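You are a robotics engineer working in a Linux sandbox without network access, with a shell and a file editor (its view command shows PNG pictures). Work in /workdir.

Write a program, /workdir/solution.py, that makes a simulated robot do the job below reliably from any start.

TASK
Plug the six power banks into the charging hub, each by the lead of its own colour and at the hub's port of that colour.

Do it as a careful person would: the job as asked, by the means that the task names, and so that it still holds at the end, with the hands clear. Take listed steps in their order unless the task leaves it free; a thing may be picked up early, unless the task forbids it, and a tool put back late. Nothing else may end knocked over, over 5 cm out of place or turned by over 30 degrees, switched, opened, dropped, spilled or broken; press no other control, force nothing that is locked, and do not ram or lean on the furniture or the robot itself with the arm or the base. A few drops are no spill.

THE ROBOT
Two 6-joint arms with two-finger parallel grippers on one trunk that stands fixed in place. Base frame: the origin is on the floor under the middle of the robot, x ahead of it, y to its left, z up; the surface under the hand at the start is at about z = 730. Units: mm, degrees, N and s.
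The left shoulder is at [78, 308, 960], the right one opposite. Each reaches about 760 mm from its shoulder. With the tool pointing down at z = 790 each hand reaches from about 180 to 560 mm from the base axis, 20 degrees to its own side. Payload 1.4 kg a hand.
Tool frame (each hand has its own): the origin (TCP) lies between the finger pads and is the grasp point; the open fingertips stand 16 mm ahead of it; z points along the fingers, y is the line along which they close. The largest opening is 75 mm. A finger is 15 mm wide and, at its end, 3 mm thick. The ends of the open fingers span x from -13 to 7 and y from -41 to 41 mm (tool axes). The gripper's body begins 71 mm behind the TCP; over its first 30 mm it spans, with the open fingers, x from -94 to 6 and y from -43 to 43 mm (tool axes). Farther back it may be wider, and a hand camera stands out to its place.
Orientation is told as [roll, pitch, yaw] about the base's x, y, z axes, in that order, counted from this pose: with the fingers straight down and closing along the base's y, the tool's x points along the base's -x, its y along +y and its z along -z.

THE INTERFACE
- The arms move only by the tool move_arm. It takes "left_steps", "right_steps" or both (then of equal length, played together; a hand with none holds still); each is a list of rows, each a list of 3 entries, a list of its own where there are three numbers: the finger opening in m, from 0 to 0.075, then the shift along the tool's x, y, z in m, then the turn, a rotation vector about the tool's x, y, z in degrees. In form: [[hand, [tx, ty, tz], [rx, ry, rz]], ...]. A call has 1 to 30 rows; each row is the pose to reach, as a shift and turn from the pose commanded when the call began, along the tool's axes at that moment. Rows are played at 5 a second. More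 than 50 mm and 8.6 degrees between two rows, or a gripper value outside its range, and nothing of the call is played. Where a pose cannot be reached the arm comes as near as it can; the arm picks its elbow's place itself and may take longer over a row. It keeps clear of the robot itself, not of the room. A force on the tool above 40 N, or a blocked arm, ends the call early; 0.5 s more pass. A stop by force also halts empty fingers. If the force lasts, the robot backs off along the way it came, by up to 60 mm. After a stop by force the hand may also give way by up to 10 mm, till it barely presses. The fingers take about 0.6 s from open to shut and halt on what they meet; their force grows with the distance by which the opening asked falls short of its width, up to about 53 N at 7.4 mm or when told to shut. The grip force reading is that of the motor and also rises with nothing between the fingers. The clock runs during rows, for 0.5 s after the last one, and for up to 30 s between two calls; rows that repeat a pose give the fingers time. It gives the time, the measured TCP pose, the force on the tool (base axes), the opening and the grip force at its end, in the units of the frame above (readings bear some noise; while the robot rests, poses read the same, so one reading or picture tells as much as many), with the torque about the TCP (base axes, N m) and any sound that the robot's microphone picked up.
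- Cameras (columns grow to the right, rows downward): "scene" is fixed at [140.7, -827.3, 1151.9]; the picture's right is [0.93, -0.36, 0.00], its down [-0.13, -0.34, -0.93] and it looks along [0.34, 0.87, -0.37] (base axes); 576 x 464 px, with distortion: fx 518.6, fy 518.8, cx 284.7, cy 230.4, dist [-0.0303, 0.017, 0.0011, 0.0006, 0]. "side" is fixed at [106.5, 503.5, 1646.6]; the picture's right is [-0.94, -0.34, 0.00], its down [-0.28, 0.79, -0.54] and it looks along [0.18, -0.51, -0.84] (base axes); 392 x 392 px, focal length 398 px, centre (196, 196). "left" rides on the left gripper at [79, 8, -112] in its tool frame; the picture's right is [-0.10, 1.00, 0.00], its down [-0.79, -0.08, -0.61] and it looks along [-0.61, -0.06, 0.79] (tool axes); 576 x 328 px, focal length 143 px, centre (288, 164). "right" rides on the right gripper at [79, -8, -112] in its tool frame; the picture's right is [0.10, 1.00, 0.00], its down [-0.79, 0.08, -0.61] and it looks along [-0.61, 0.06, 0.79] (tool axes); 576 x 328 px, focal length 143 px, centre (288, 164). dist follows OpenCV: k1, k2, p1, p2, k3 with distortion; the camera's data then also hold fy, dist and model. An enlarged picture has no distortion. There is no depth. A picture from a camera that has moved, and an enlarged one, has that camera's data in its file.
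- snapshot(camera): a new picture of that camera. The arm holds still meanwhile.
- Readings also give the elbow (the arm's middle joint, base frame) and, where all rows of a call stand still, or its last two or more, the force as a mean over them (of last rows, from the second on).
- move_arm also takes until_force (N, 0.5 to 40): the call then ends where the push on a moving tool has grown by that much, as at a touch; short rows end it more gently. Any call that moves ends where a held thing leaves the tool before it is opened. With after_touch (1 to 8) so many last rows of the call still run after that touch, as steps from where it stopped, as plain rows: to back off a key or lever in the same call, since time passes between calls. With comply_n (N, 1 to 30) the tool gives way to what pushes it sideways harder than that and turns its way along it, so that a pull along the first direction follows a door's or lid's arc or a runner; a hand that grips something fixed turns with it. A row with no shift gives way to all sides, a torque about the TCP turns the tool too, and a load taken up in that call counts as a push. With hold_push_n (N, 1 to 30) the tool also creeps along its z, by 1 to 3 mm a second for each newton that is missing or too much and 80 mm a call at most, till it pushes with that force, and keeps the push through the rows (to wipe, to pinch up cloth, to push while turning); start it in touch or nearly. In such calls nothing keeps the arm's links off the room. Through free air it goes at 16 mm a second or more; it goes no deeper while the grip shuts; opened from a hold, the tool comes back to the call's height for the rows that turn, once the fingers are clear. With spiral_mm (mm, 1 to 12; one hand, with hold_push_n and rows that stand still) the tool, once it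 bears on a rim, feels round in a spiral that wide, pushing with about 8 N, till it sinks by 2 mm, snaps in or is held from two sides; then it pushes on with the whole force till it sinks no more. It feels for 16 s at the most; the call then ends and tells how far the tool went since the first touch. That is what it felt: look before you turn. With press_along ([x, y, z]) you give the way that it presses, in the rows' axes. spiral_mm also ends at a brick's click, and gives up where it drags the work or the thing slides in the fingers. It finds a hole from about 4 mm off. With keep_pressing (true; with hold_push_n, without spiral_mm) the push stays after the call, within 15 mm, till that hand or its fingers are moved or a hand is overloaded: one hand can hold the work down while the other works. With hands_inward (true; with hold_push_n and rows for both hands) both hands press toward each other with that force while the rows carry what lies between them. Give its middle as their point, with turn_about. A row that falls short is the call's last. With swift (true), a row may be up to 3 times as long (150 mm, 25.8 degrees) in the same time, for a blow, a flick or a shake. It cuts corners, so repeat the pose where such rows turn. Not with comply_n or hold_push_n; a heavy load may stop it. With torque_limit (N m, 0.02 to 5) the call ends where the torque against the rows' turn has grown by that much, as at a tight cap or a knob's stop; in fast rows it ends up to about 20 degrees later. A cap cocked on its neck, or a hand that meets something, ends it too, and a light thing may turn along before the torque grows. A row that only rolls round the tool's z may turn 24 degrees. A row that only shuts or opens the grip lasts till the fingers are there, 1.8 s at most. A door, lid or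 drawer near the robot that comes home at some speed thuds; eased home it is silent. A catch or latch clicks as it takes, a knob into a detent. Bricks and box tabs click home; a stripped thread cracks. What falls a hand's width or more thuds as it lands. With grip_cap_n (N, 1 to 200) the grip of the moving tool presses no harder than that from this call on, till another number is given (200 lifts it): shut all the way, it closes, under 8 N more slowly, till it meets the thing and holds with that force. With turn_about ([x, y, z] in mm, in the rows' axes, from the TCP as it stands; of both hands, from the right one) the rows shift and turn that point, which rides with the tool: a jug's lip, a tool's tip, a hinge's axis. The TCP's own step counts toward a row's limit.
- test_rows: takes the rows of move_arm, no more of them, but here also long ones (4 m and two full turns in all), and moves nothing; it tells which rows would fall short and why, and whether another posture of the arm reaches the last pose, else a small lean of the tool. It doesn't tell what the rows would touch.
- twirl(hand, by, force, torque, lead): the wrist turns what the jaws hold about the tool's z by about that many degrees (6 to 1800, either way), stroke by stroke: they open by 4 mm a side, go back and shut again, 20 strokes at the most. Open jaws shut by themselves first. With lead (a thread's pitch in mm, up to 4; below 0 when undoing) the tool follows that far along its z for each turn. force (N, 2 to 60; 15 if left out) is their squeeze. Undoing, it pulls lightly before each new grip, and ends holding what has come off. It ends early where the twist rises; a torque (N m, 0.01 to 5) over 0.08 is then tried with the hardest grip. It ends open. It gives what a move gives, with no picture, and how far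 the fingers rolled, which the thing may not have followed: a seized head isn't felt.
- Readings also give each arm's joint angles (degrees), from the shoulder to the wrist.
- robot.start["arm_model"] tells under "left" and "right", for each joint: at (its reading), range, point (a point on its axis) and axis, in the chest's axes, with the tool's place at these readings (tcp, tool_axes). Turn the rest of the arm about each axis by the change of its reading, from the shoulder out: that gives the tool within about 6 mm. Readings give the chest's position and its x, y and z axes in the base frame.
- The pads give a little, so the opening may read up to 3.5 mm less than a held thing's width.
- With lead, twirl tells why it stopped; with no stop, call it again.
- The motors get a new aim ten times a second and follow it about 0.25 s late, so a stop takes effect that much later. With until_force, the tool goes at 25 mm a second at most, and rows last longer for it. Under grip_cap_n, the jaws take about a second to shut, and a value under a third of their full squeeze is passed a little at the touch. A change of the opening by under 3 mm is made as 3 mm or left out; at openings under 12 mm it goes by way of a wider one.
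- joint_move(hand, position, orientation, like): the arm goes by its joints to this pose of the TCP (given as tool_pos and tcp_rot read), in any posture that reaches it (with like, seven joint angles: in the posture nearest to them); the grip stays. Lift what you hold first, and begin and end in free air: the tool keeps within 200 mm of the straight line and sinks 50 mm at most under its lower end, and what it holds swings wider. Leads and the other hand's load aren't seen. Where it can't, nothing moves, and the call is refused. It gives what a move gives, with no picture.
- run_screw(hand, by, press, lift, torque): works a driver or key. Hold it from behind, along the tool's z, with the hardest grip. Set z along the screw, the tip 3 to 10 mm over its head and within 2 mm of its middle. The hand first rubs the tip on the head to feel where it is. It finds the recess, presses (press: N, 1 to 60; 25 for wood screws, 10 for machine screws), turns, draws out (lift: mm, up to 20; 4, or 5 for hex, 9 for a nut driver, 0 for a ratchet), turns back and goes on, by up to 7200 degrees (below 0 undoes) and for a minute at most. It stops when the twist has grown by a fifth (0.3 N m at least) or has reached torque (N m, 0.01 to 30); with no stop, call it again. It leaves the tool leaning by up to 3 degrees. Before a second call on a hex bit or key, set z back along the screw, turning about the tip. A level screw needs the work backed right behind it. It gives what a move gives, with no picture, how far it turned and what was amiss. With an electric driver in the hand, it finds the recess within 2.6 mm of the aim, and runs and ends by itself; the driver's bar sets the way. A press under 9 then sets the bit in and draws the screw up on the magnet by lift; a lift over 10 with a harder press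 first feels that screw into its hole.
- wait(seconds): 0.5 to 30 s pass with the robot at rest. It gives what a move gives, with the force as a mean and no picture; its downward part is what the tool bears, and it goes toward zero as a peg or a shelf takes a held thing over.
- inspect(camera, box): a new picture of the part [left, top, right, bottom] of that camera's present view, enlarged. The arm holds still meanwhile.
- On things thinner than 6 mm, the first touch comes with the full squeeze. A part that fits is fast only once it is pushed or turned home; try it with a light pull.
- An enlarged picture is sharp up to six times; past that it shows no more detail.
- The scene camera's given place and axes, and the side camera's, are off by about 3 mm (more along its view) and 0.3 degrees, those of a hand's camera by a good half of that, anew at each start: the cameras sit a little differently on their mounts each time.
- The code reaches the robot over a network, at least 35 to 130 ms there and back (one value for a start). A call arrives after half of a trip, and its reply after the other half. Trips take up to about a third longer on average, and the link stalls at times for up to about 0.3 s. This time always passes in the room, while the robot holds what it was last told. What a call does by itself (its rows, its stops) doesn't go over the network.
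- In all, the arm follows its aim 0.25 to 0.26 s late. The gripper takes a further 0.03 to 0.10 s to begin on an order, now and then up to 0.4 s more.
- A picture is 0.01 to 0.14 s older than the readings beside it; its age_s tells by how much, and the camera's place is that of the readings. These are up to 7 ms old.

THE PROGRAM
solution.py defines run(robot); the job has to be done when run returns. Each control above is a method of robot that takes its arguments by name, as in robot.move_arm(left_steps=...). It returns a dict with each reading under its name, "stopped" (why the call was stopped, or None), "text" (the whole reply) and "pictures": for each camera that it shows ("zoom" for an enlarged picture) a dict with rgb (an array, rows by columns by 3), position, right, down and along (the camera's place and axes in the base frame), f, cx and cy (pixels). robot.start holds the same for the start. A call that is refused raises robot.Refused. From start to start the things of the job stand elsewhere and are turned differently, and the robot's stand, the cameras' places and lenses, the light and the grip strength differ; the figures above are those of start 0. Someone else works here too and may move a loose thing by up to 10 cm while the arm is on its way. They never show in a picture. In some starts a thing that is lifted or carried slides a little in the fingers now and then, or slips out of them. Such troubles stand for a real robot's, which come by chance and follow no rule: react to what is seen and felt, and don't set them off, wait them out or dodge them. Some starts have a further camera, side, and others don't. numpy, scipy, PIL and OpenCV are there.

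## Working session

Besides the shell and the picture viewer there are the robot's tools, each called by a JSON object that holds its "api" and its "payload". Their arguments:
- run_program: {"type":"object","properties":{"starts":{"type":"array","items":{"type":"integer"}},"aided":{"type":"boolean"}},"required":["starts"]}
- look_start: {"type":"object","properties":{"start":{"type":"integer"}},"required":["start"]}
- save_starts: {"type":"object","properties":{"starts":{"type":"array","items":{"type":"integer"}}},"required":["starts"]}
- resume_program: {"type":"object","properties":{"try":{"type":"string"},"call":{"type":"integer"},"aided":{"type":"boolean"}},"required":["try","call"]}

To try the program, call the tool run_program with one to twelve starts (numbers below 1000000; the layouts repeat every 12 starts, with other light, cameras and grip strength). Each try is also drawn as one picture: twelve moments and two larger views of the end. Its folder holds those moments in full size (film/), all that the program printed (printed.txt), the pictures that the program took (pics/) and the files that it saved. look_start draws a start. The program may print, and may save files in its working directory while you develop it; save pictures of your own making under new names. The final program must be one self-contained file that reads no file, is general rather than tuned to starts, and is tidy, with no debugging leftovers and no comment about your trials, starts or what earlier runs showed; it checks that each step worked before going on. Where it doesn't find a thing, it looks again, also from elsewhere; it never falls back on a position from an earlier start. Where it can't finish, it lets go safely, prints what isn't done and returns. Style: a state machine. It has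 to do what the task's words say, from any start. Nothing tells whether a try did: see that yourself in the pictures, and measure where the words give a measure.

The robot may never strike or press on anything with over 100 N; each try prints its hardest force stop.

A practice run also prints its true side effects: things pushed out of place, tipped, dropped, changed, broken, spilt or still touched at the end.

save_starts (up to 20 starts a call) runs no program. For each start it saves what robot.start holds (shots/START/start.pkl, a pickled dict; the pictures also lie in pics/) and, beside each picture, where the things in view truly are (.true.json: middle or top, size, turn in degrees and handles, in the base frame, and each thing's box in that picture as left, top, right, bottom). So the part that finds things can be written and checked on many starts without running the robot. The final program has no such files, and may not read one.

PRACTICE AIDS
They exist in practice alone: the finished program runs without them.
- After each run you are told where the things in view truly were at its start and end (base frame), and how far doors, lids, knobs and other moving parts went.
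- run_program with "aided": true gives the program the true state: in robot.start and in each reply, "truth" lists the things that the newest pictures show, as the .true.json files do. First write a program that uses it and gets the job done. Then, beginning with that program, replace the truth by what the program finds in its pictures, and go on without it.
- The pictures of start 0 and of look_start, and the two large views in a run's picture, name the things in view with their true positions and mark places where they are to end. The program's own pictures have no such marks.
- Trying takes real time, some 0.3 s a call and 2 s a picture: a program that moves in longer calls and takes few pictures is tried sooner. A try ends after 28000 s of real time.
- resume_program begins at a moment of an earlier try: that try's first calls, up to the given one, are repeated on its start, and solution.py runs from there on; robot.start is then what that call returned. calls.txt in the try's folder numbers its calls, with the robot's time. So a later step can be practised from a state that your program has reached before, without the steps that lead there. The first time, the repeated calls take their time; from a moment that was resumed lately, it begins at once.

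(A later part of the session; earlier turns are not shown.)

```bash
cd /workdir && cat src/h_job.py
```

```text
# ---------------------------------------------------------------- the job

CARRY_HEIGHT = 60.0
NARROW = 2.0
MOST_SETBACKS = 14
AWKWARD = 5.0  # the cost of a grasp above which the plug is first tugged into the open
EMPTY = -99.0  # the depth that stands for a port with nothing in it


class End:
    """One end of a lead, with the port that it belongs in.

    plug is how it lies, if that is known, and place is where it last did. side is where it lay of the other end.
    tilts holds the arms that reach its port, each with the tilt of the fingers that it needs.
    """

    def __init__(self, colour, shape, port):
        self.colour, self.shape, self.port = colour, shape, np.array([0, port, PORT_HEIGHT])
        self.name = f'{COLOURS[colour]} {shape.name} plug'
        self.staged = pose((CARRY_HEIGHT - PORT_HEIGHT) * UP) @ self.at_port(-45)
        self.plug = self.place = self.partner = None
        self.line, self.under, self.tilts, self.hook, self.side = [], {}, {}, 0, 1
        self.seated = self.pushed = False
        self.setbacks = self.moves = self.misgrips = self.repeats = 0

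    def at_port(self, depth):
        """The plug's pose in line with its port, with its tip that far in."""
        return pose(self.port + [depth, 0, 0] - self.shape.tip)

    def port_grasp(self, depth, tilt):
        return Grasp(Plug(self.colour, self.shape, self.at_port(depth)), play=11, tilt=tilt)

    def at_ease(self, places):
        """The yaws that the plug takes at these places while the other end is in its port: away from the lead's bend."""
        apart = places[..., :2] - self.partner.port[:2] + [30, 0]
        sideways = np.arccos(np.minimum(norm(apart, axis=-1) / 400, 1)) * np.sign(apart[..., 1])
        return wrap(np.degrees(np.arctan2(apart[..., 1], apart[..., 0]) - sideways))

    def swung(self, T):
        """How the plug that lies at T will lie once the other end is in its port."""
        if abs(T[1, 3] - self.partner.port[1]) < 70:
            return pose([45, 0, 0]) @ T
        return pose(T[:3, 3], euler(yaw=np.clip(self.at_ease(T[:3, 3]), -80, 80)))

    def easy_side(self):
        """The side of the other end's port to which the plug can go without being twisted by its cable."""
        if abs(angles(self.plug.T)[2]) < 100:
            return np.sign(self.place[1] - self.partner.port[1])
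        turned = turning(self.line)
        return self.side if abs(turned) < 45 else np.sign(turned * (180 - abs(turned)))

    def covered(self):
        """Whether this is a loose lead with another one on it."""
        return not self.partner.seated and bool(self.under or self.partner.under) and self.moves + self.partner.moves < 4

    def outward(self, place):
        """How far a place lies to the side of the middle of this lead's two ports. At the ports it is 1."""
        a, b = self.port[1], self.partner.port[1]
        return abs(2 * place[1] - a - b) / abs(a - b)

    def hampers(self, other):
        """How much it hampers the other plug if this lead goes first: by its bow, on its way, or by lying beneath."""
        if other.place is None:
            return 0
        covered = np.clip((other.place[0] + np.interp(self.outward(other.place), [0, 0.3, 0.9, 1.2], [210, 160, 95, 0])) / 50 + 0.5, 0, 1)
        passed = not self.seated and self.place is not None and (self.place[1] - other.place[1]) * (self.port[1] - other.place[1]) < 0
        beneath = np.interp(self.under[other.colour], [0, 45, 56], [0.6, 1, 2]) if other.colour in self.under and not self.seated else 0
        return covered * (0.5 if self.outward(other.port) > 1 else 0.2) + 0.1 * passed + beneath

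    def follow(self, plan, ends):
        """Follows the cable from the plug, and finds the last step at which each other lead lies on it.

        hook is the last of these where it would wrap round that lead and drag it along on the way to its port.
        """
        self.line = plan.follow(self.colour, flat(self.plug.T)) if self.plug else []
        covers = plan.covers(self.colour, self.line[:64])
        self.under = {colour: step for step, colour in covers.items()}
        around = {end.colour for end in ends if end.seated and end.outward(self.port) < 1}
        self.hook = max((step for step, colour in covers.items() if colour not in around and 4 < step < 45
                         and norm(self.line[step] - self.port) > 200 and self.moves < 3), default=0)

    def depth_in(self, view):
        """How far the plug is in its port, by where a view from above shows the back of its body; None if it doesn't."""
        length, width, height = self.shape.half
        u, v, places = cells(self.at_port(self.shape.seated) @ pose([-length, 0, 0.8 - height]),
                             (-11, 10), (-width - 4, width + 4), 0.25)
        kinds = cv2.remap(view.masked([]), view.project(places).astype(np.float32), None, cv2.INTER_NEAREST, borderValue=UNSEEN)
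        own = kinds == self.colour
        wide = own.sum(1) * 0.25 > width + 3.3
        if wide.sum() < 10:
            return EMPTY if (kinds[(u > 0) & (abs(v) < width)] == BARE).mean() > 0.8 else None
        back = wide.argmax()
        middle = np.median(v[back:back + 16][own[back:back + 16]])
        return self.shape.seated + u[back, 0] - 1.2 if back and abs(middle) < 3 else None


class Job:
    """The state machine. Each state is a method that does one step, checks it and returns the next state."""

    def __init__(self, robot):
        self.robot = robot
        self.arms = [Arm(robot, side) for side in ('left', 'right')]
        self.station = Station(self.arms)
        self.ends = []
        self.arm = self.end = self.plan = self.grasp = self.tug = self.drop = None
        self.held = self.lead = self.seat_view = self.marks = None
        self.setbacks = self.tries = 0
        self.reviewed, self.regripped = True, False

    def run(self, state=None):
        state = state or self.survey
        while state:
            checkpoint(self, state)  #D
            try:
                state = state()
            except (Trouble, self.robot.Refused) as trouble:
                print(f'{self.end.name if self.end else state.__name__}: {trouble}')
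                dbg('TROUBLE', trouble)  #D
                self.setbacks += 1
                if self.end:
                    self.end.setbacks += 1
                state = self.recover if self.setbacks < 80 else None
        for end in self.ends:
            if not end.seated:
                print(f'Not done: the {end.name} is not in its port.')

    # ---- helpers

    def park(self, arm):
        arm.opening = OPEN
        arm.move(inv(arm.station) @ tool([330, arm.sign * 400, 930], 10), pace=45, rest=0)

    def use(self, arm):
        """Makes this the working arm, with the other one out of its way."""
        for other in self.arms:
            if other is not arm and self.arm is not arm:
                self.park(other)
        self.arm = arm
        return arm

    def nearer_arm(self, y):
        """The arm on whose side that place lies. Near the middle, the working arm will do."""
        side = carry(self.arms[0].station, [0, y, 0])[1]
        return self.arm if self.arm and self.arm.sign * side > -100 else self.arms[int(side < 0)]

    def open_ends(self):
        return [end for end in self.ends if not end.seated and end.setbacks + end.moves / 2 < MOST_SETBACKS]

    def next_ends(self):
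        """The open ends of the lead that has been begun, or else all of them."""
        ends = self.open_ends()
        return ([end for end in ends if self.end in (end, end.partner)]
                or [end for end in ends if end.partner.seated and end.setbacks < 4] or ends)

    def solids(self):
        return FURNITURE + [carry(end.at_port(end.shape.seated), end.shape.bounds) for end in self.ends if end.seated]

    def chart(self, view):
        self.plan = Plan(view, self.solids(), [end.colour for end in self.ends if end.seated], self.plan)
        return self.plan

    def look_down(self, place, tilt=None):
        """Goes to a standpoint over the table, and gives the plan with what shows from there."""
        tilt = np.interp(place[0], [-220, -120, -60, -40], [-15, -3, -3, 12]) if tilt is None else tilt
        arm = self.use(self.nearer_arm(place[1]))
        arm.offsets, arm.opening = arm.usual_offsets, OPEN
        arm.move(arm.within_reach(tool(place, tilt)), pace=45)
        view = arm.look(carry(arm.where(), [0, 0, place[2]]) * [1, 1, 0] - [5, 0, 0], 2)
        arm.register(view, self.station.parts())
        return self.chart(view)

    def can_take(self, arm, grasp, T=None, spare=0):
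        return (all(arm.reserve(grasp.tool_pose(height, grasp.sweep, T)) >= spare for height in (0, CARRY_HEIGHT))
                and arm.room(grasp.tool_pose(0, grasp.sweep, T), grasp.opening, self.solids()) > 3)

    def can_serve(self, end, T, spare=0):
        """Whether an arm that reaches that end's port could take its plug at the pose T."""
        plug = Plug(end.colour, end.shape, T)
        return any(self.can_take(arm, Grasp(plug, tilt=tilt), spare=spare) for arm, tilt in end.tilts.items())

    def shifts(self, first, poses):
        """How many of a lead's plugs, lying at these poses, would have to be shifted if that end went first."""
        return 2 - self.can_serve(first, poses[first]) - self.can_serve(first.partner, first.partner.swung(poses[first.partner]))

    def berths(self, hoist):
        """That hoist, to places that leave the lead's plugs in the open and easy to serve."""
        end, crowding = self.end, self.plan.crowding(self.end.colour)
        costs = {}
        for x, y, yaw in product(range(-330, -229, 20), range(-280, 281, 20), range(-60, 61, 15)):
            places = carry(pose([x, y, 0], euler(yaw=yaw)), np.r_[hoist.plugs - [20, 0, 0], hoist.plugs + [5, 0, 0]])
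            costs[x, y, yaw] = (self.plan.at(places, crowding).sum() / 2 + astray(places).max() / 6 + abs(yaw) / 30
                                + abs(y - hoist.spot[1, 3]) / 150)
        for x, y, yaw in sorted(costs, key=costs.get)[:80]:
            berth = pose([x, y, 0], euler(yaw=yaw))
            poses = {each: berth @ pose(place + each.shape.half * UP) for each, place in zip((end, end.partner), hoist.plugs)}
            cost = hoist.cost + costs[x, y, yaw] + 1.5 * min(self.shifts(first, poses) for first in poses)
            yield from (Hoist(hoist.spot @ turned, hoist.bend, hoist.plugs, hoist.covered, cost, berth) for turned in (pose(), ABOUT))

    def ways_to_free(self):
        """The ways to get the plug into the open, best first. A loose lead is hoisted if it can be, else tugged."""
        end, chance = self.end, np.random.default_rng(self.setbacks)

        def rank(way):
            return way.cost + min(end.setbacks, 3) * chance.random()

        if not end.partner.seated and end.moves < 6:
            lifts = [hoist for hoist in hoists(self.plan, end.colour, end.line) if hoist.cost < 8 and any(
                arm.reserve(hoist.tool_pose(70, hoist.spot @ turned)) >= 0 for arm, turned in product(self.arms, (pose(), ABOUT)))]
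            for hoist in sorted(lifts, key=rank)[:5]:
                yield from sorted(self.berths(hoist), key=rank)
        yield from sorted((tug for tug in tugs(self.plan, end)[:600] if tug.cost < 8 or not end.hook), key=rank)

    def can_follow(self, arm, tug):
        path = [tug.tool_pose(70), tug.tool_pose(0)] + tug.path(arm)
        return (all(arm.reserve(T) >= 0 and arm.room(T, tug.OPENING, self.solids()) > 3 for T in path[:2] + path[:1:-1])
                and self.use(arm).can_go(*path))

    def free_place(self, askew=False):
        """A level pose for the plug on a clear part of the table, where a serving arm can take it again.

        A plug lies flat only while its cable is at ease. So a loose lead is drawn along behind it, and the end of a
        plugged one stays on its side of the other end, unless it is askew: then it goes back to where it first lay.
        """
        end, grasp, arm = self.end, self.grasp, self.arm
        x, y = np.mgrid[-236:-64:12, -280:281:14].reshape(2, -1)
        places, start, anchor, bend = np.stack([x, y], 1), grasp.plug.T[:2, 3], end.partner.port[:2], end.line[:55][-1, :2]
        if end.partner.seated:
            side, easy = end.side if askew else end.easy_side(), end.at_ease(places)
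            strain = np.clip(6 - (y - anchor[1]) * side / 12, 0, 10) + np.maximum(norm(places - anchor, axis=1) - 330, 0) / 20
        else:
            easy = np.degrees(np.arctan2(y - bend[1], x - bend[0]))
            strain = np.maximum(norm(start - bend) - 15 - norm(places - bend, axis=1), 0) / 15
        crowding, ahead = self.plan.crowding(end.colour), np.stack([np.cos(np.radians(easy)), np.sin(np.radians(easy))], 1)
        costs = (self.plan.at(places, crowding) + self.plan.at(places + 20 * ahead, crowding) / 2 + strain
                 + norm(places - start, axis=1) / 120 + end.moves / 2 * np.random.default_rng(end.moves).random(len(x)))
        for i in sorted(np.flatnonzero(arm.spans(places)), key=costs.item)[:200]:
            settled = pose([*places[i], end.shape.half[2]], euler(yaw=easy[i]))
            for off in (0, -20, 20, -40, 40) if self.can_serve(end, settled, spare=4) else ():
                place = settled @ pose(axes=euler(yaw=off))
                halfway = between(grasp.tool_pose(CARRY_HEIGHT), grasp.tool_pose(CARRY_HEIGHT, T=place), 0.5)
                if self.can_take(arm, grasp, place) and arm.reserve(halfway) >= 0:
                    return place
        return None

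    def any_place(self, askew=False):
        """A free place for the plug, or else the one that it came from."""
        place, plug = self.free_place(askew), self.grasp.plug
        return pose(plug.shape.half * UP) @ flat(plug.T) if place is None else place

    def travel(self, goal):
        """Carries the plug to a tool pose, in an arch that keeps its lead off the others."""
        start = self.arm.where()
        rise = pose(np.clip(norm(goal[:2, 3] - start[:2, 3]) / 2 - 20, 0, 90) * UP)
        self.arm.move(*[self.arm.within_reach(rise @ between(start, goal, share)) for share in (0.25, 0.85)], goal, pace=25)
        self.check_grip()

    def holding(self):
        return self.arm.opening == 0 and self.arm.gap > 6

    def holding_flat(self):
        """Whether the fingers are shut on the plug's two sides, and on nothing else."""
        return -2.5 < self.arm.gap - self.grasp.width < 0.3

    def check_grip(self):
        if not self.holding():
            raise Trouble('it is no longer in the fingers')

    def measure_lying(self, steady):
        """Measures the plug under the fingers, and gives where they are from their spot.

        It is tried as it was last seen, then as raised or rolled by a cable, then as shifted.
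        """
        plug = self.grasp.plug
        expected, view = plug.T, self.arm.look(plug.T[:3, 3], 5)
        ray = plug.plan.view.T[:3, 3] - expected[:3, 3]
< truncated lines 278-534 >
...trand in strands]
        if not any(norm(each) < 18 for each in off):
            raise Trouble('its cable is not where it was seen')
        nearest = np.argmin([norm(each) + 15 * abs(strand[:3, 1] @ tug.spot[:3, 0]) for each, strand in zip(off, strands)])
        tug.spot = pose(carry(strands[nearest], off[nearest] * [1, 0, 0]), tug.spot[:3, :3])
        arm.move(tug.tool_pose(20), lead=self.lead, pace=10)
        self.lead = self.lead + 0.7 * (arm.joints(tug.tool_pose(20)) - arm.q)
        arm.move(tug.tool_pose(-4), lead=self.lead, pace=6)
        arm.grip(0, 5 * tug.SQUEEZE)
        arm.grip(0, tug.SQUEEZE)
        dbg('  pinch', arm.gap, off[nearest], carry(inv(tug.spot), arm.fingertips()))  #D
        if not 0.4 < arm.gap < 5:
            raise Trouble(f'the fingers shut to {arm.gap:.0f} mm on its cable')
        return self.pull

    def pull(self):
        """Pulls the cable along its way, and lets go of it. The light grip slips before a caught lead is torn out."""
        arm, tug = self.arm, self.tug
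        *path, above = tug.path(arm)
        arm.move(*path, lead=self.lead, pace=12)
        slipped = arm.gap < 0.4
        dbg('  pulled', arm.gap)  #D
        arm.grip(tug.OPENING)
        arm.move(above, pace=25, rest=0)
        if slipped:
            raise Trouble('its cable slipped out of the fingers')
        self.end.misgrips, self.end.place = 0, tug.landing
        if isinstance(tug, Hoist):
            self.end.partner.place = tug.landing
        return self.scan

    def hover(self):
        """Brings the fingers over the plug, and measures its place from there."""
        arm, grasp = self.arm, self.grasp
        self.end.misgrips += 1
        arm.offsets, arm.opening = arm.usual_offsets, NARROW
        arm.move(grasp.tool_pose(90, grasp.sweep), grasp.tool_pose(48, grasp.sweep))
        self.lead = 0.8 * (arm.joints(grasp.tool_pose(48, grasp.sweep)) - arm.q)
        arm.register(arm.look(carry(arm.where(), [0, 0, 30]), 2), self.station.parts())
        self.measure_lying(steady=False)
        return self.descend

    def descend(self):
        """Lowers the fingers round the plug. They open only just above it, so that no cable gets between them."""
        arm, grasp = self.arm, self.grasp
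        above = grasp.tool_pose(14, grasp.sweep)
        for attempt in range(4):
            arm.move(*[grasp.tool_pose(30, grasp.sweep)] * (attempt > 0), above, lead=self.lead, pace=8)
            self.lead = self.lead + 0.7 * (arm.joints(above) - arm.q)
            error = carry(inv(grasp.frame()), arm.fingertips()) - [grasp.sweep, 0, 14]
            dbg('  err', error)  #D
            if (abs(error[:2]) < [3, (grasp.opening - grasp.width) / 6]).all():
                break
        arm.grip(grasp.opening)
        if grasp.sweep:
            arm.move(grasp.tool_pose(0, grasp.sweep), grasp.tool_pose(0, -3), lead=self.lead, pace=5, rest=0)
        arm.move(grasp.tool_pose(-2), lead=self.lead, pace=4)
        return self.take

    def take(self):
        """Makes sure that the plug lies between the fingers, and shuts them. One that is caught askew is only shifted."""
        arm, grasp, plug = self.arm, self.grasp, self.grasp.plug
        ahead, height = 0, -2
        for attempt in range(5):
            error = self.measure_lying(steady=True)
            if abs(error[1]) > (grasp.opening - grasp.width) / 2 + 2.5:
                raise Trouble('a finger came down on it')
            if attempt == 4 or (abs(error[0]) < 3 and error[2] < 3):
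                break
            ahead, height = np.clip(ahead - 0.8 * error[0], -16, 16), height - np.clip(error[2] - 1.5, 0, 3)
            arm.move(grasp.tool_pose(5, ahead), grasp.tool_pose(height, ahead), lead=self.lead, pace=4)
        off = inv(grasp.frame()) @ arm.where()
        arm.grip(0)
        dbg('  gap', arm.gap, carry(inv(grasp.frame()), arm.fingertips()))  #D
        if not self.holding_flat():
            arm.look(plug.T[:3, 3], 4)  #D
            if not 6 < arm.gap < grasp.width + 3.5 * (grasp.clutter() < 1.5):
                raise Trouble(f'the fingers shut to {arm.gap:.0f} mm on it')
            self.drop = self.any_place(askew=True)
        self.end.misgrips, self.tries, self.regripped = 0, 0, False
        squared = pose(off[:3, 3] * [1, 0, 1], tool((0, 0, 0), np.degrees(np.arcsin(off[0, 2])))[:3, :3])
        self.held = inv(grasp.frame() @ squared) @ pose(plug.T[:3, 3], euler(0, *angles(plug.T)[1:]))
        return self.lift

    def lift(self):
        """Draws the plug out from under other cables, and raises it."""
        arm, grasp = self.arm, self.grasp
        back = pose(-grasp.snag() * flat(grasp.plug.T)[:3, 0])
        if grasp.snag():
            arm.move(back @ grasp.tool_pose(4), pace=10, rest=0)
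        arm.move(back @ grasp.tool_pose(CARRY_HEIGHT), pace=15, rest=0)
        self.check_grip()
        return self.offer if self.drop is None else self.shift

    def shift(self):
        """Lays the plug on its free place, drawing its cable straight behind it.

        One that changes sides is first swung out wide, to undo the loop. One that is turned far comes in from high up,
        so that the bend falls behind it. One that is held on edge is tipped.
        """
        arm, grasp, end = self.arm, self.grasp, self.end
        sides = np.sign(np.array([grasp.plug.T[1, 3], self.drop[1, 3]]) - end.partner.port[1])
        height = np.interp(abs(angles(inv(self.drop) @ flat(grasp.plug.T))[2]), [30, 90], [40, 190])
        grasp.plug.T = self.drop
        if end.partner.seated and sides[0] != sides[1]:
            self.travel(arm.within_reach(pose([0, 120 * sides[1], 0]) @ grasp.tool_pose(CARRY_HEIGHT)))
        self.travel(arm.within_reach(arm.leaning(pose(-0.6 * height * self.drop[:3, 0]) @ grasp.tool_pose(height))))
        hanging = -carry(grasp.tool_pose(0) @ self.held, end.shape.bounds)[:, 2].min()
        down = grasp.tool_pose(max(hanging - 3, -1))
        if arm.gap < grasp.width - 2.5:
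            down = pose(7 * UP) @ self.drop @ pose(axes=euler(35 * (-1) ** end.moves)) @ inv(self.drop) @ down
        arm.move(pose(14 * UP) @ down, pace=15, rest=0)
        arm.move(down, pace=6)
        arm.grip(grasp.width + 14)
        arm.move(pose(30 * UP) @ down, grasp.tool_pose(90), rest=0)
        end.moves, end.place = end.moves + 1, self.drop[:3, 3]
        return self.scan

    def offer(self):
        """Measures the held plug before a port of another colour, and brings it in front of its own."""
        arm, end = self.arm, self.end
        ports = np.array([other.port[1] - end.port[1] for other in self.ends if other is not end])
        aside = ports[(abs(ports) - 0.3 * arm.sign * ports).argmin()]
        self.travel(pose([0, aside, 0]) @ end.staged @ inv(self.held))
        moved = {other.colour for other in self.ends if other.pushed and other.shape is SMALL} - {end.colour}
        registered = arm.register(arm.look(end.port + [0, aside / 2, 0], 2.2), self.station.parts(without=moved))
        self.seat_view = arm.look((arm.where() @ self.held)[:3, 3], 6), arm.where()
        shown = self.measure_held([(0, 0, rise) for rise in (-3, 0, 3)], (-16, -8, 0, 8, 16))
        shift, _, _, roll, pitch, yaw = self.seat()
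        finger = carry(end.at_port(end.shape.seated) @ inv(self.held), fingers(arm.gap)[0])
        if not (shown and self.holding_flat() and shift < 8 and abs(pitch) < 17 and max(abs(roll), abs(yaw)) < 8 and finger[finger[:, 2] < 50, 0].max() < 1):
            dbg('  BAD SEAT')  #D
            self.drop = self.any_place()
            return self.shift
        arm.move(end.staged @ inv(self.held), pace=15, rest=0)
        arm.move(pose([0, 0, 3]) @ end.at_port(-22) @ inv(self.held), pace=10)
        if not (self.sight_port() or registered):
            raise Trouble('its port does not show')
        self.lead = np.zeros(6)
        self.touch((-16, -12, -10, -8, -6, -6), ())
        self.lead = self.joints_at(-6) - arm.q
        arm.register(arm.look(end.port, 2.6), self.marks, (3, 1.5, 0.7), least=45)
        return self.align

    def align(self):
        """Touches the port with the tip again and again, each time aiming off by the last error.

        The touches also tell how far the plug is from the camera. A tip that stays put in spite of a new aim is
        already held by the port's mouth.
        """
        arm, end = self.arm, self.end
        aside = np.array([(0, 0, 0), (0, 0, 0), (0, 0, 0.9), (0, 0, -0.9)][self.tries])
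        last = last_lead = None
        for touch in range(10):
            self.touch((-12, -12, -10, -8, -6, -4, -2, 0, 2), (1, 1) if touch else (3, 3, 1, 1))
            error = self.tip_offset() - aside
            if error[0] < -8:
                raise Trouble('something is in the way of its port')
            if last is not None and norm(error - last) < 0.35 and abs(error[1:]).max() < 3.5:
                self.lead = last_lead
                dbg('  go stuck', error)  #D
                return self.push
            ray = end.port - (arm.where() @ arm.mount)[:3, 3]
            nearer = -ray / ray[0] * (error[0] - 0.5) * (0.4 if touch and abs(error[0]) < 1.5 else 0.9)
            self.held = inv(arm.where()) @ pose(nearer) @ arm.where() @ self.held
            if norm(nearer) > 1.5:
                self.measure_held([(0, 0, 0)], [0])
            last, last_lead = carry(arm.where() @ self.held, end.shape.tip) - end.port - aside, self.lead
            if abs(last[1:]).max() < 0.9 + 0.07 * touch and (touch == 0 or error[0] < 1.8):
                dbg('  go', last)  #D
                return self.push
            self.lead = self.lead + 0.6 * (arm.joints(pose(-last * [0, 1, 1]) @ arm.where()) - arm.q)
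        raise Trouble('it does not come in line with its port')

    def push(self):
        """Pushes the plug till it snaps home, harder each time as long as it is going in.

        One that seems home without a snap is let go of and looked at. One that is not is drawn out and offered again.
        """
        arm, end = self.arm, self.end
        end.pushed, self.reviewed = True, False
        arm.sounds.discard('snap')
        for force in end.shape.force + np.array([0] if self.regripped else [0, 4, 8]):
            self.press(2, force)
            end.seated = 'snap' in arm.sounds
            depth = self.tip_offset()[0]
            dbg('  F', force)  #D
            if end.seated or not 1.5 < depth < end.shape.seated + 2:
                break
        if end.seated or self.regripped or depth > end.shape.seated - 1.5:
            return self.release
        self.press(-10, -14 if depth > 2 else -5)
        arm.move(end.at_port(-25) @ inv(self.held), end.staged @ inv(self.held), pace=10, rest=0)
        self.tries += 1
        if self.tries > 3:
            raise Trouble('it does not go into its port')
        return self.offer

    def release(self):
        """Takes the load off the plug in its port, and lets go of it."""
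        arm, end = self.arm, self.end
        arm.move(end.at_port(self.depth()) @ inv(self.held), lead=self.lead, rest=1)
        arm.grip(2 * end.shape.half[1] + 10)
        arm.move(pose([0, 0, 25]) @ arm.where(), pose([-10, 0, 70]) @ arm.where(), pace=18, rest=0)
        return self.scan if end.seated else self.review

    def review(self):
        """Looks at the ports, more often where a plug doesn't seem home, and goes back to such a plug."""
        self.end = self.drop = self.held = None
        depths = {end: [] for end in self.ends if end.pushed}

        def votes(end):
            home = sum(depth > end.shape.seated - 1.8 - 0.7 * end.repeats for depth in depths[end])
            return 2 * home - len(depths[end])

        for end in sorted(depths, key=lambda end: -self.arm.sign * end.port[1]):
            for aside in (-15, 15, 0, -8, 8):
                if -3 < votes(end) < 2:
                    y = end.port[1] + aside
                    self.look_down([-30, y, 130], -3)
                    view = self.arm.look([-25, y, PORT_HEIGHT], 3)
                    for other in depths:
                        if abs(other.port[1] - y) < 95 and (depth := other.depth_in(view)) is not None:
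                            depths[other].append(depth)
        dbg('review', ' '.join(COLOURS[e.colour][0] + e.shape.name[0].upper() + str(np.array(depths[e]) - e.shape.seated) for e in depths))  #D
        self.reviewed = True
        for arm in self.arms:
            arm.sounds.clear()
        for end in depths:
            end.seated = votes(end) > (-3 if end.seated else 1)
        for end in self.open_ends():
            if depths.get(end) and (depth := np.median(depths[end])) > -3:
                end.repeats, end.moves = end.repeats + 1, end.moves + 1
                self.end, self.grasp, self.reviewed = end, end.port_grasp(depth, TILTS[0]), False
                self.use(max(self.arms, key=lambda arm: arm.reserve(self.grasp.tool_pose(0))))
                return self.regrip
        return self.scan

    def regrip(self):
        """Takes hold of a plug that is in its port, but not home."""
        arm, grasp = self.arm, self.grasp
        arm.offsets, arm.opening, self.lead, self.tries = arm.usual_offsets, grasp.opening, np.zeros(6), 0
        arm.move(grasp.tool_pose(70), grasp.tool_pose(35))
        self.marks = self.station.parts()
        if not arm.register(arm.look(self.end.port, 2.4), self.marks, least=40):
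            raise Trouble('its port does not show')
        for height in (24, 16, 0):
            arm.move(grasp.tool_pose(height), lead=self.lead, pace=5)
            self.lead = self.lead + 0.7 * (arm.joints(grasp.tool_pose(height)) - arm.q)
        arm.grip(0)
        dbg('  gap', arm.gap, carry(inv(grasp.frame()), arm.fingertips()))  #D
        if not self.holding_flat():
            raise Trouble(f'the fingers shut to {arm.gap:.0f} mm on it')
        self.held, self.regripped = inv(arm.where()) @ grasp.plug.T, True
        return self.push

    def recover(self):
        """Gets clear. A plug that was on its way to its port is laid on a free place; any other is let go of."""
        arm = self.arm
        if self.end and not self.end.seated and self.held is not None and self.holding() and arm.fingertips()[2] > 12 and self.depth() < 1.5:
            back = pose([min(-90 - arm.fingertips()[0], 0), 0, 0]) @ arm.where()
            if self.drop is None:
                self.drop = self.any_place()
                arm.move(back, pose([0, 0, CARRY_HEIGHT - arm.fingertips()[2]]) @ back, pace=10, rest=0)
                return self.shift
            arm.move(back, pose([0, 0, 5 - arm.fingertips()[2]]) @ back, pace=10)
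        self.end = None
        arm.grip(min(arm.gap + 12, OPEN))
        arm.move(pose([0, 0, max(110 - arm.where()[2, 3], 0)]) @ arm.where(), pace=20, rest=0)
        return self.scan if self.ends else self.survey

    def finish(self):
        for arm in self.arms:
            self.park(arm)


def run(robot):
    Job(robot).run()
```

```bash
cd /workdir && sed -n 276,537p src/h_job.py
```

```text
        expected, view = plug.T, self.arm.look(plug.T[:3, 3], 5)
        ray = plug.plan.view.T[:3, 3] - expected[:3, 3]
        raised = np.outer((0, 6, 12), ray / ray[2] @ expected[:3, :3])
        guesses = [([(0, 0, 0), (4, 0, 0), (-4, 0, 0)], [0], [0], 0.25)] * steady + [
            ([(0, 0, 0), (0, 0, 3)], (0, 9)), (raised, (0, 10), (-40, 0, 40, 90)),
            (product(range(-16, 17, 8), range(-12, 13, 6), [0]),)]
        share, best = 0, expected
        for guess in guesses:
            if share < 0.72:
                plug.T = expected
                share, best = max((share, best), (plug.search(view, *guess), plug.T), key=lambda found: found[0])
        plug.T = best
        error = carry(inv(self.grasp.frame()), self.arm.fingertips())
        dbg('  lying %.2f' % share, plug.T[:3, 3] - expected[:3, 3], plug.T[2, 3].round(1), angles(plug.T), 'corner', error, mark(view, plug))  #D
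        if share < SHOWN or not -10 < plug.T[2, 3] < 30:
            raise Trouble('it is not where it was seen')
        return error

    def measure_held(self, shifts, pitches):
        """Finds how the plug sits in the fingers, by the picture that was taken for this."""
        view, hand = self.seat_view
        plug = Plug(self.end.colour, self.end.shape, hand @ self.held, lying=False)
        share = plug.search(view, shifts, pitches)
        change = inv(hand @ self.held) @ plug.T  #D
        self.held = inv(hand) @ plug.T
        dbg('  held %.2f' % share, change[:3, 3], angles(change), 'gap', self.arm.gap, 'seat', self.seat(), mark(view, plug))  #D
        return share >= SHOWN

    def seat(self):
        """How the held plug is off a firm grasp: its shift and its turn."""
        off = Grasp(Plug(self.end.colour, self.end.shape, pose()), tilt=self.grasp.tilt).tool_pose(0) @ self.held
        return np.r_[off[:3, 3], angles(off)]

    def sight_port(self):
        """Looks at the port while nothing hides it, and settles the marks by which it is found once the plug does."""
        arm, end, station = self.arm, self.end, self.station
        others = set(station.bank_ports) - {end.colour}
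        view = arm.look(end.port - [0, 0, 5], 3)
        self.marks = station.parts(without=others)
        shown = arm.register(view, self.marks, (3, 1.5, 0.7), least=14 if end.shape is SMALL else 45)
        for colour in others if end.shape is SMALL else ():
            if abs(station.bank_ports[colour] - end.port[1]) < 100:
                self.marks += station.bank_as_seen(view, colour)
        dbg('  sighted', shown, '#%d' % view.n)  #D
        return shown

    def tip_offset(self):
        """Looks at the port, and gives where the held plug's tip is from its mouth."""
        arm = self.arm
        self.check_grip()
        view = arm.look(self.end.port - [0, 0, 5], 3)
        ok = arm.register(view, self.marks, (2, 1, 0.6), least=35)
        offset = carry(arm.where() @ self.held, self.end.shape.tip) - self.end.port
        dbg('  tip', offset, mark(view, Plug(self.end.colour, self.end.shape, arm.where() @ self.held)), '' if ok else 'UNREG')  #D
        return offset

    def depth(self):
        """How far the held plug's tip is past the line of the ports."""
        return carry(self.arm.where() @ self.held, self.end.shape.tip)[0]

    def joints_at(self, depth):
        """The joint angles that put the held plug in line with its port, with its tip that far in."""
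        return self.arm.joints(self.end.at_port(depth) @ inv(self.held))

    def touch(self, depths, force):
        """Draws the tip back, and brings it up to the port through these depths, in the end with a light force."""
        arm = self.arm
        sway = np.eye(6)[0] * np.sign(self.joints_at(-12) - self.joints_at(0)) * 0.7
        aims = [self.joints_at(depth) + self.lead + sway * np.clip(-depth / 4 - 2, 0, 1) for depth in depths]
        push = arm.lead_for([1, 0, 0], self.end.port)
        arm.play([arm.chain.forward(q) for q in aims + [aims[-1] + push * each for each in force]])

    def press(self, depth, force):
        """Aims the tip at that depth, and lets a force along the port rise and fall again.

        The force points a little down, which keeps a bank in its rack.
        """
        q, lead = self.joints_at(depth) + self.lead, self.arm.lead_for([force, 0, -0.13 * max(force, 0)], self.end.port)
        shares = (0.15, 0.3, 0.45, 0.6, 0.7, 0.8, 0.9, 1, 1, 0.8, 0.6, 0.4, 0.2, 0.1, 0.1)
        self.arm.play([self.arm.chain.forward(q + lead * share) for share in shares], may_stall=True)

    # ---- states

    def survey(self):
        """Finds the hub, calibrates both arms by it, and finds the banks."""
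        station = self.station
        for y, x in ((-20, 400), (-140, 400), (80, 400), (-80, 330), (40, 330), (-260, 380)):
            if station.hub_colours is None:
                arm = self.use(self.arms[1])
                arm.move(arm.within_reach(inv(arm.station) @ tool([x, y, 900], 30)))
                station.sight(arm, arm.look(carry(inv(arm.station), [x + 140, y, 750]), 1.6))
        if station.hub_colours is None:
            raise Trouble('the hub does not show')
        higher = 15 * self.setbacks
        for arm in self.arms[::-1]:
            self.use(arm)
            seen = 0
            for x, y, z, tilt, yaw in ((-70, 60, 120, 35, 0), (-90, 20, 90, 40, 15), (-90, 200, 130, 25, -20)):
                arm.move(arm.within_reach(tool([x, arm.sign * y, z + higher], tilt, arm.sign * yaw)))
                seen += station.sight(arm, arm.look([0, 0, 25], 2))
            if seen < 2:
                raise Trouble(f'the hub does not show from the {arm.side}')
            for y in (200, 240):
                arm.move(arm.within_reach(tool([-90, arm.sign * y, 130 + higher], 30)))
                view = arm.look([0, arm.sign * 160, 30], 2)
                arm.register(view, hub_parts(station.hub_colours))
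                station.sight_banks(view)
                if sum(arm.sign * port > 0 for port in station.bank_ports.values()) == 3:
                    break
        if len(station.bank_ports) < len(COLOURS):
            raise Trouble('not all banks show')
        for port, colour in zip(HUB_PORTS, station.hub_colours):
            pair = End(colour, LARGE, port), End(colour, SMALL, station.bank_ports[colour])
            pair[0].partner, pair[1].partner = pair[::-1]
            self.ends += pair
        for end, arm, tilt in product(self.ends, self.arms, TILTS[::-1]):
            if arm.reserve(end.port_grasp(end.shape.seated, tilt).tool_pose(0), bend=38) >= 0:
                end.tilts[arm] = tilt
        return self.scan

    def scan(self):
        """Looks over the table for the plugs that come next, and from more standpoints while none of their leads is whole."""
        self.held = self.plan = None
        if any('pop' in arm.sounds for arm in self.arms):
            return self.review
        sought, side = self.next_ends(), self.arm.sign
        standpoints = [(np.clip(end.place[0] + 10, -200, -80), end.place[1], 170) for end in sought if end.place is not None and len(sought) < 3]
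        standpoints += [(x, side * y, z) for x, z, ys in ((-120, 170, (200, 50, -50, -200)), (-230, 170, (-200, 0, 200)),
                                                         (-40, 130, (290, 140, 20, -100, -290))) for y in ys]
        for end in sought:
            end.plug = None
        for count, place in enumerate(standpoints):
            whole = [end.plug and (end.partner.plug or end.partner not in sought) for end in sought]
            if any(whole) if count > 6 else all(whole) and len(sought) < 3:
                break
            plan = self.look_down(place)
            for colour in {end.colour for end in sought}:
                for plug in plan.plugs(colour):
                    for end in sought:
                        if (end.colour, end.shape) == (colour, plug.shape) and (not end.plug or plug.trust > end.plug.trust):
                            end.plug, end.place = plug, plug.T[:3, 3]
            for end in sought:
                if end.plug and (twin := end.partner.plug) and end.partner in sought and norm(end.place - end.partner.place) < 10:
                    end.plug = end.plug if end.plug.trust > twin.trust else None
        for end in sought:
            end.follow(self.plan, self.ends)
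            if end.partner in sought and len(end.line) > 75:
                end.side = np.sign(turning(end.line))
                end.partner.side = -end.side
        return self.choose

    def choose(self):
        """Picks the lead to go on with, so that none ends up under many others, and the end of it that goes first.

        An end that is hard to get at goes first, while the lead can still be tugged freely. Otherwise the large plug
        does, as the hub bears a pull better than a bank, unless that would strand or bury the small one.
        """
        sought = self.next_ends()
        if not sought:
            return self.finish if self.reviewed else self.review
        trouble = {end: min(grasp.cost() for grasp in grasps(end.plug)) if end.plug else 4 * AWKWARD for end in sought}
        leads = {end.colour: [each for each in sought if each.colour == end.colour] for end in sought}
        harm = np.zeros((len(COLOURS), len(COLOURS)))
        for end, other in product(self.ends, sought):
            harm[end.colour, other.colour] += end.colour != other.colour and end.hampers(other)
        done = [colour for colour in range(len(COLOURS)) if colour not in leads]

        def cost(order):
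            return (sum(harm[done + list(order[:i]), colour].sum() ** 2 for i, colour in enumerate(order))
                    + sum(min(trouble[end], 4) / 20 + 2 * max(end.setbacks - 2, 0) for end in leads[order[0]]))

        order = min(permutations(leads), key=cost)
        dbg('choose', ''.join(COLOURS[c][0] for c in order), ' '.join('%s%s(%s):%.1f%s' % (COLOURS[e.colour][0], e.shape.name[0].upper(), '%d,%d,%d' % (*e.plug.T[:2, 3], angles(e.plug.T)[2]) if e.plug else '-', trouble[e], ''.join(COLOURS[c][0] + str(n) for c, n in e.under.items())) for e in sought))  #D
        poses = {end: end.plug.T for end in leads[order[0]] if end.plug}
        self.end = end = max(leads[order[0]], key=lambda end: (
            max(trouble[end], AWKWARD), len(poses) == 2 and -self.shifts(end, poses),
            not (end.partner.plug and abs(end.partner.place[1] - end.port[1]) < 40), end.shape is LARGE))
        if end.plug and end.covered():
            return self.trace
        if end.plug:
            return self.study
        return self.scan if len(leads) > 1 else self.review if end.pushed and not self.reviewed else self.trace

    def study(self):
        """Looks closely at the plug, and settles which arm takes it, how, and where to."""
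        end = self.end
        x, y = end.plug.T[:2, 3]
        self.look_down([min(x + 50, -30), y, 130], np.interp(x, [-120, -50], [-3, 12]))
        view = self.arm.look(end.plug.T[:3, 3] - 25 * end.plug.T[:3, 0], 3.5)
        near = [plug for plug in self.chart(view).plugs(end.colour) if plug.shape is end.shape]
        if not near:
            dbg('  lost', mark(view, end.plug))  #D
            end.plug, end.misgrips = None, end.misgrips + 1
            if end.misgrips > 1:
                return self.trace
            raise Trouble('it is not where it was seen')
        end.plug, end.place = near[0], near[0].T[:3, 3]
        dbg('  study', end.plug.T[:3, 3], angles(end.plug.T), '%.2f' % end.plug.trust, mark(view, end.plug))  #D
        end.follow(self.plan, self.ends)
        if end.hook or end.covered():
            dbg('  hooked', end.hook)  #D
            return self.trace
        chance = np.random.default_rng(self.setbacks)
        costs = {(grasp, arm): grasp.cost() + end.misgrips * (1.5 + chance.random())
                 for arm in self.arms for grasp in grasps(end.plug, end.tilts.get(arm, TILTS[0]))}
        for grasp, arm in sorted(costs, key=lambda way: costs[way] + 2 * (way[1] not in end.tilts) + 0.01 * (way[1] is not self.arm)):
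            if costs[grasp, arm] < AWKWARD + min(end.moves, 4) + 2 * end.partner.seated and self.can_take(arm, grasp):
                if arm not in end.tilts:
                    for place in (-220, y / 3, 170), (-100, y / 3, 170):
                        self.look_down(place)
                self.grasp, direct = grasp, grasp.firm and arm in end.tilts
                if not self.use(arm).can_go(*(grasp.tool_pose(height, grasp.sweep) for height in (90, 0))):
                    continue
                self.drop = None if direct else self.free_place()
                if self.drop is None and not direct:
                    break
                dbg('  grasp', arm.side, 'firm' if grasp.firm else (grasp.spot[:2, 3], angles(grasp.spot)[2].round()), 'tilt %d' % grasp.tilt, 'play %d sweep %d cost %.1f first %.1f snag %d shove %d' % (grasp.opening - grasp.width + .1, grasp.sweep, grasp.cost(), min(costs.values()), grasp.snag(), grasp.shove()), '' if self.drop is None else 'drop %s %d' % (self.drop[:2, 3], angles(self.drop)[2]))  #D
                return self.hover
        dbg('  awkward %.1f' % min(costs.values()))  #D
        return self.trace

    def trace(self):
        """Looks at the whole lead of a plug that is hidden or hard to get at, and settles how to tug it into the open."""
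        end, other = self.end, self.end.partner
        for y in [end.place[1]] if end.plug else self.arm.sign * np.array([170, -170, 0]):
            self.look_down([-220, y, 170])
            self.look_down([-90, y, 170])
        end.follow(self.plan, self.ends)
        covered = end.covered()
        end.moves += 1
        if len(end.line) < 20:
            line, end.hook = self.plan.course(end.colour), 0
            if len(line) < 20:
                raise Trouble('its lead does not show')
            tips = line[[0, -1]]
            known = other.port if other.seated else other.place if other.plug else None
            wanted = astray(tips) + self.plan.at(tips, self.plan.crowding(end.colour)) if known is None else norm(tips - known, axis=1)
            end.line = line if wanted[0] > wanted[1] else line[::-1]
        end.place = end.line[0]
        LOG[self.plan.view.n].update(line=end.line, plan=self.plan.kind)  #D
        for tug in self.ways_to_free():
            for arm in sorted(self.arms, key=lambda arm: arm is not self.nearer_arm(tug.spot[1, 3])):
                if self.can_follow(arm, tug):
                    self.tug = tug
                    dbg('  tug' if tug.way is not None else '  hoist', arm.side, end.line[0, :2], tug.spot[:2, 3], tug.way[:2] if tug.way is not None else tug.berth[:2, 3], 'cost %.1f hook %d' % (tug.cost, end.hook), tug.landing[:2], '' if tug.way is not None else 'hang %d yaw %d>%d spot %d' % (tug.plugs[0, 0], angles(tug.bend)[2], angles(tug.berth)[2], angles(tug.spot)[2]), '#%d' % self.plan.view.n)  #D
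                    return self.pinch
        if not (end.hook or covered):
            raise Trouble('no hand can get at it')
        end.moves += 2
        return self.study

    def pinch(self):
        """Finds the cable from just above, and pinches it."""
        arm, tug = self.arm, self.tug
        arm.offsets, arm.opening = arm.usual_offsets, tug.OPENING
        arm.move(tug.tool_pose(90), tug.tool_pose(45))
        self.lead = 0.8 * (arm.joints(tug.tool_pose(45)) - arm.q)
        strands = Plan(arm.look(tug.spot[:3, 3], 3), self.solids()).strands(self.end.colour)
        off = [carry(inv(strand), tug.spot[:3, 3]) for strand in strands]
        if not any(norm(each) < 18 for each in off):
            raise Trouble('its cable is not where it was seen')
        nearest = np.argmin([norm(each) + 15 * abs(strand[:3, 1] @ tug.spot[:3, 0]) for each, strand in zip(off, strands)])
```

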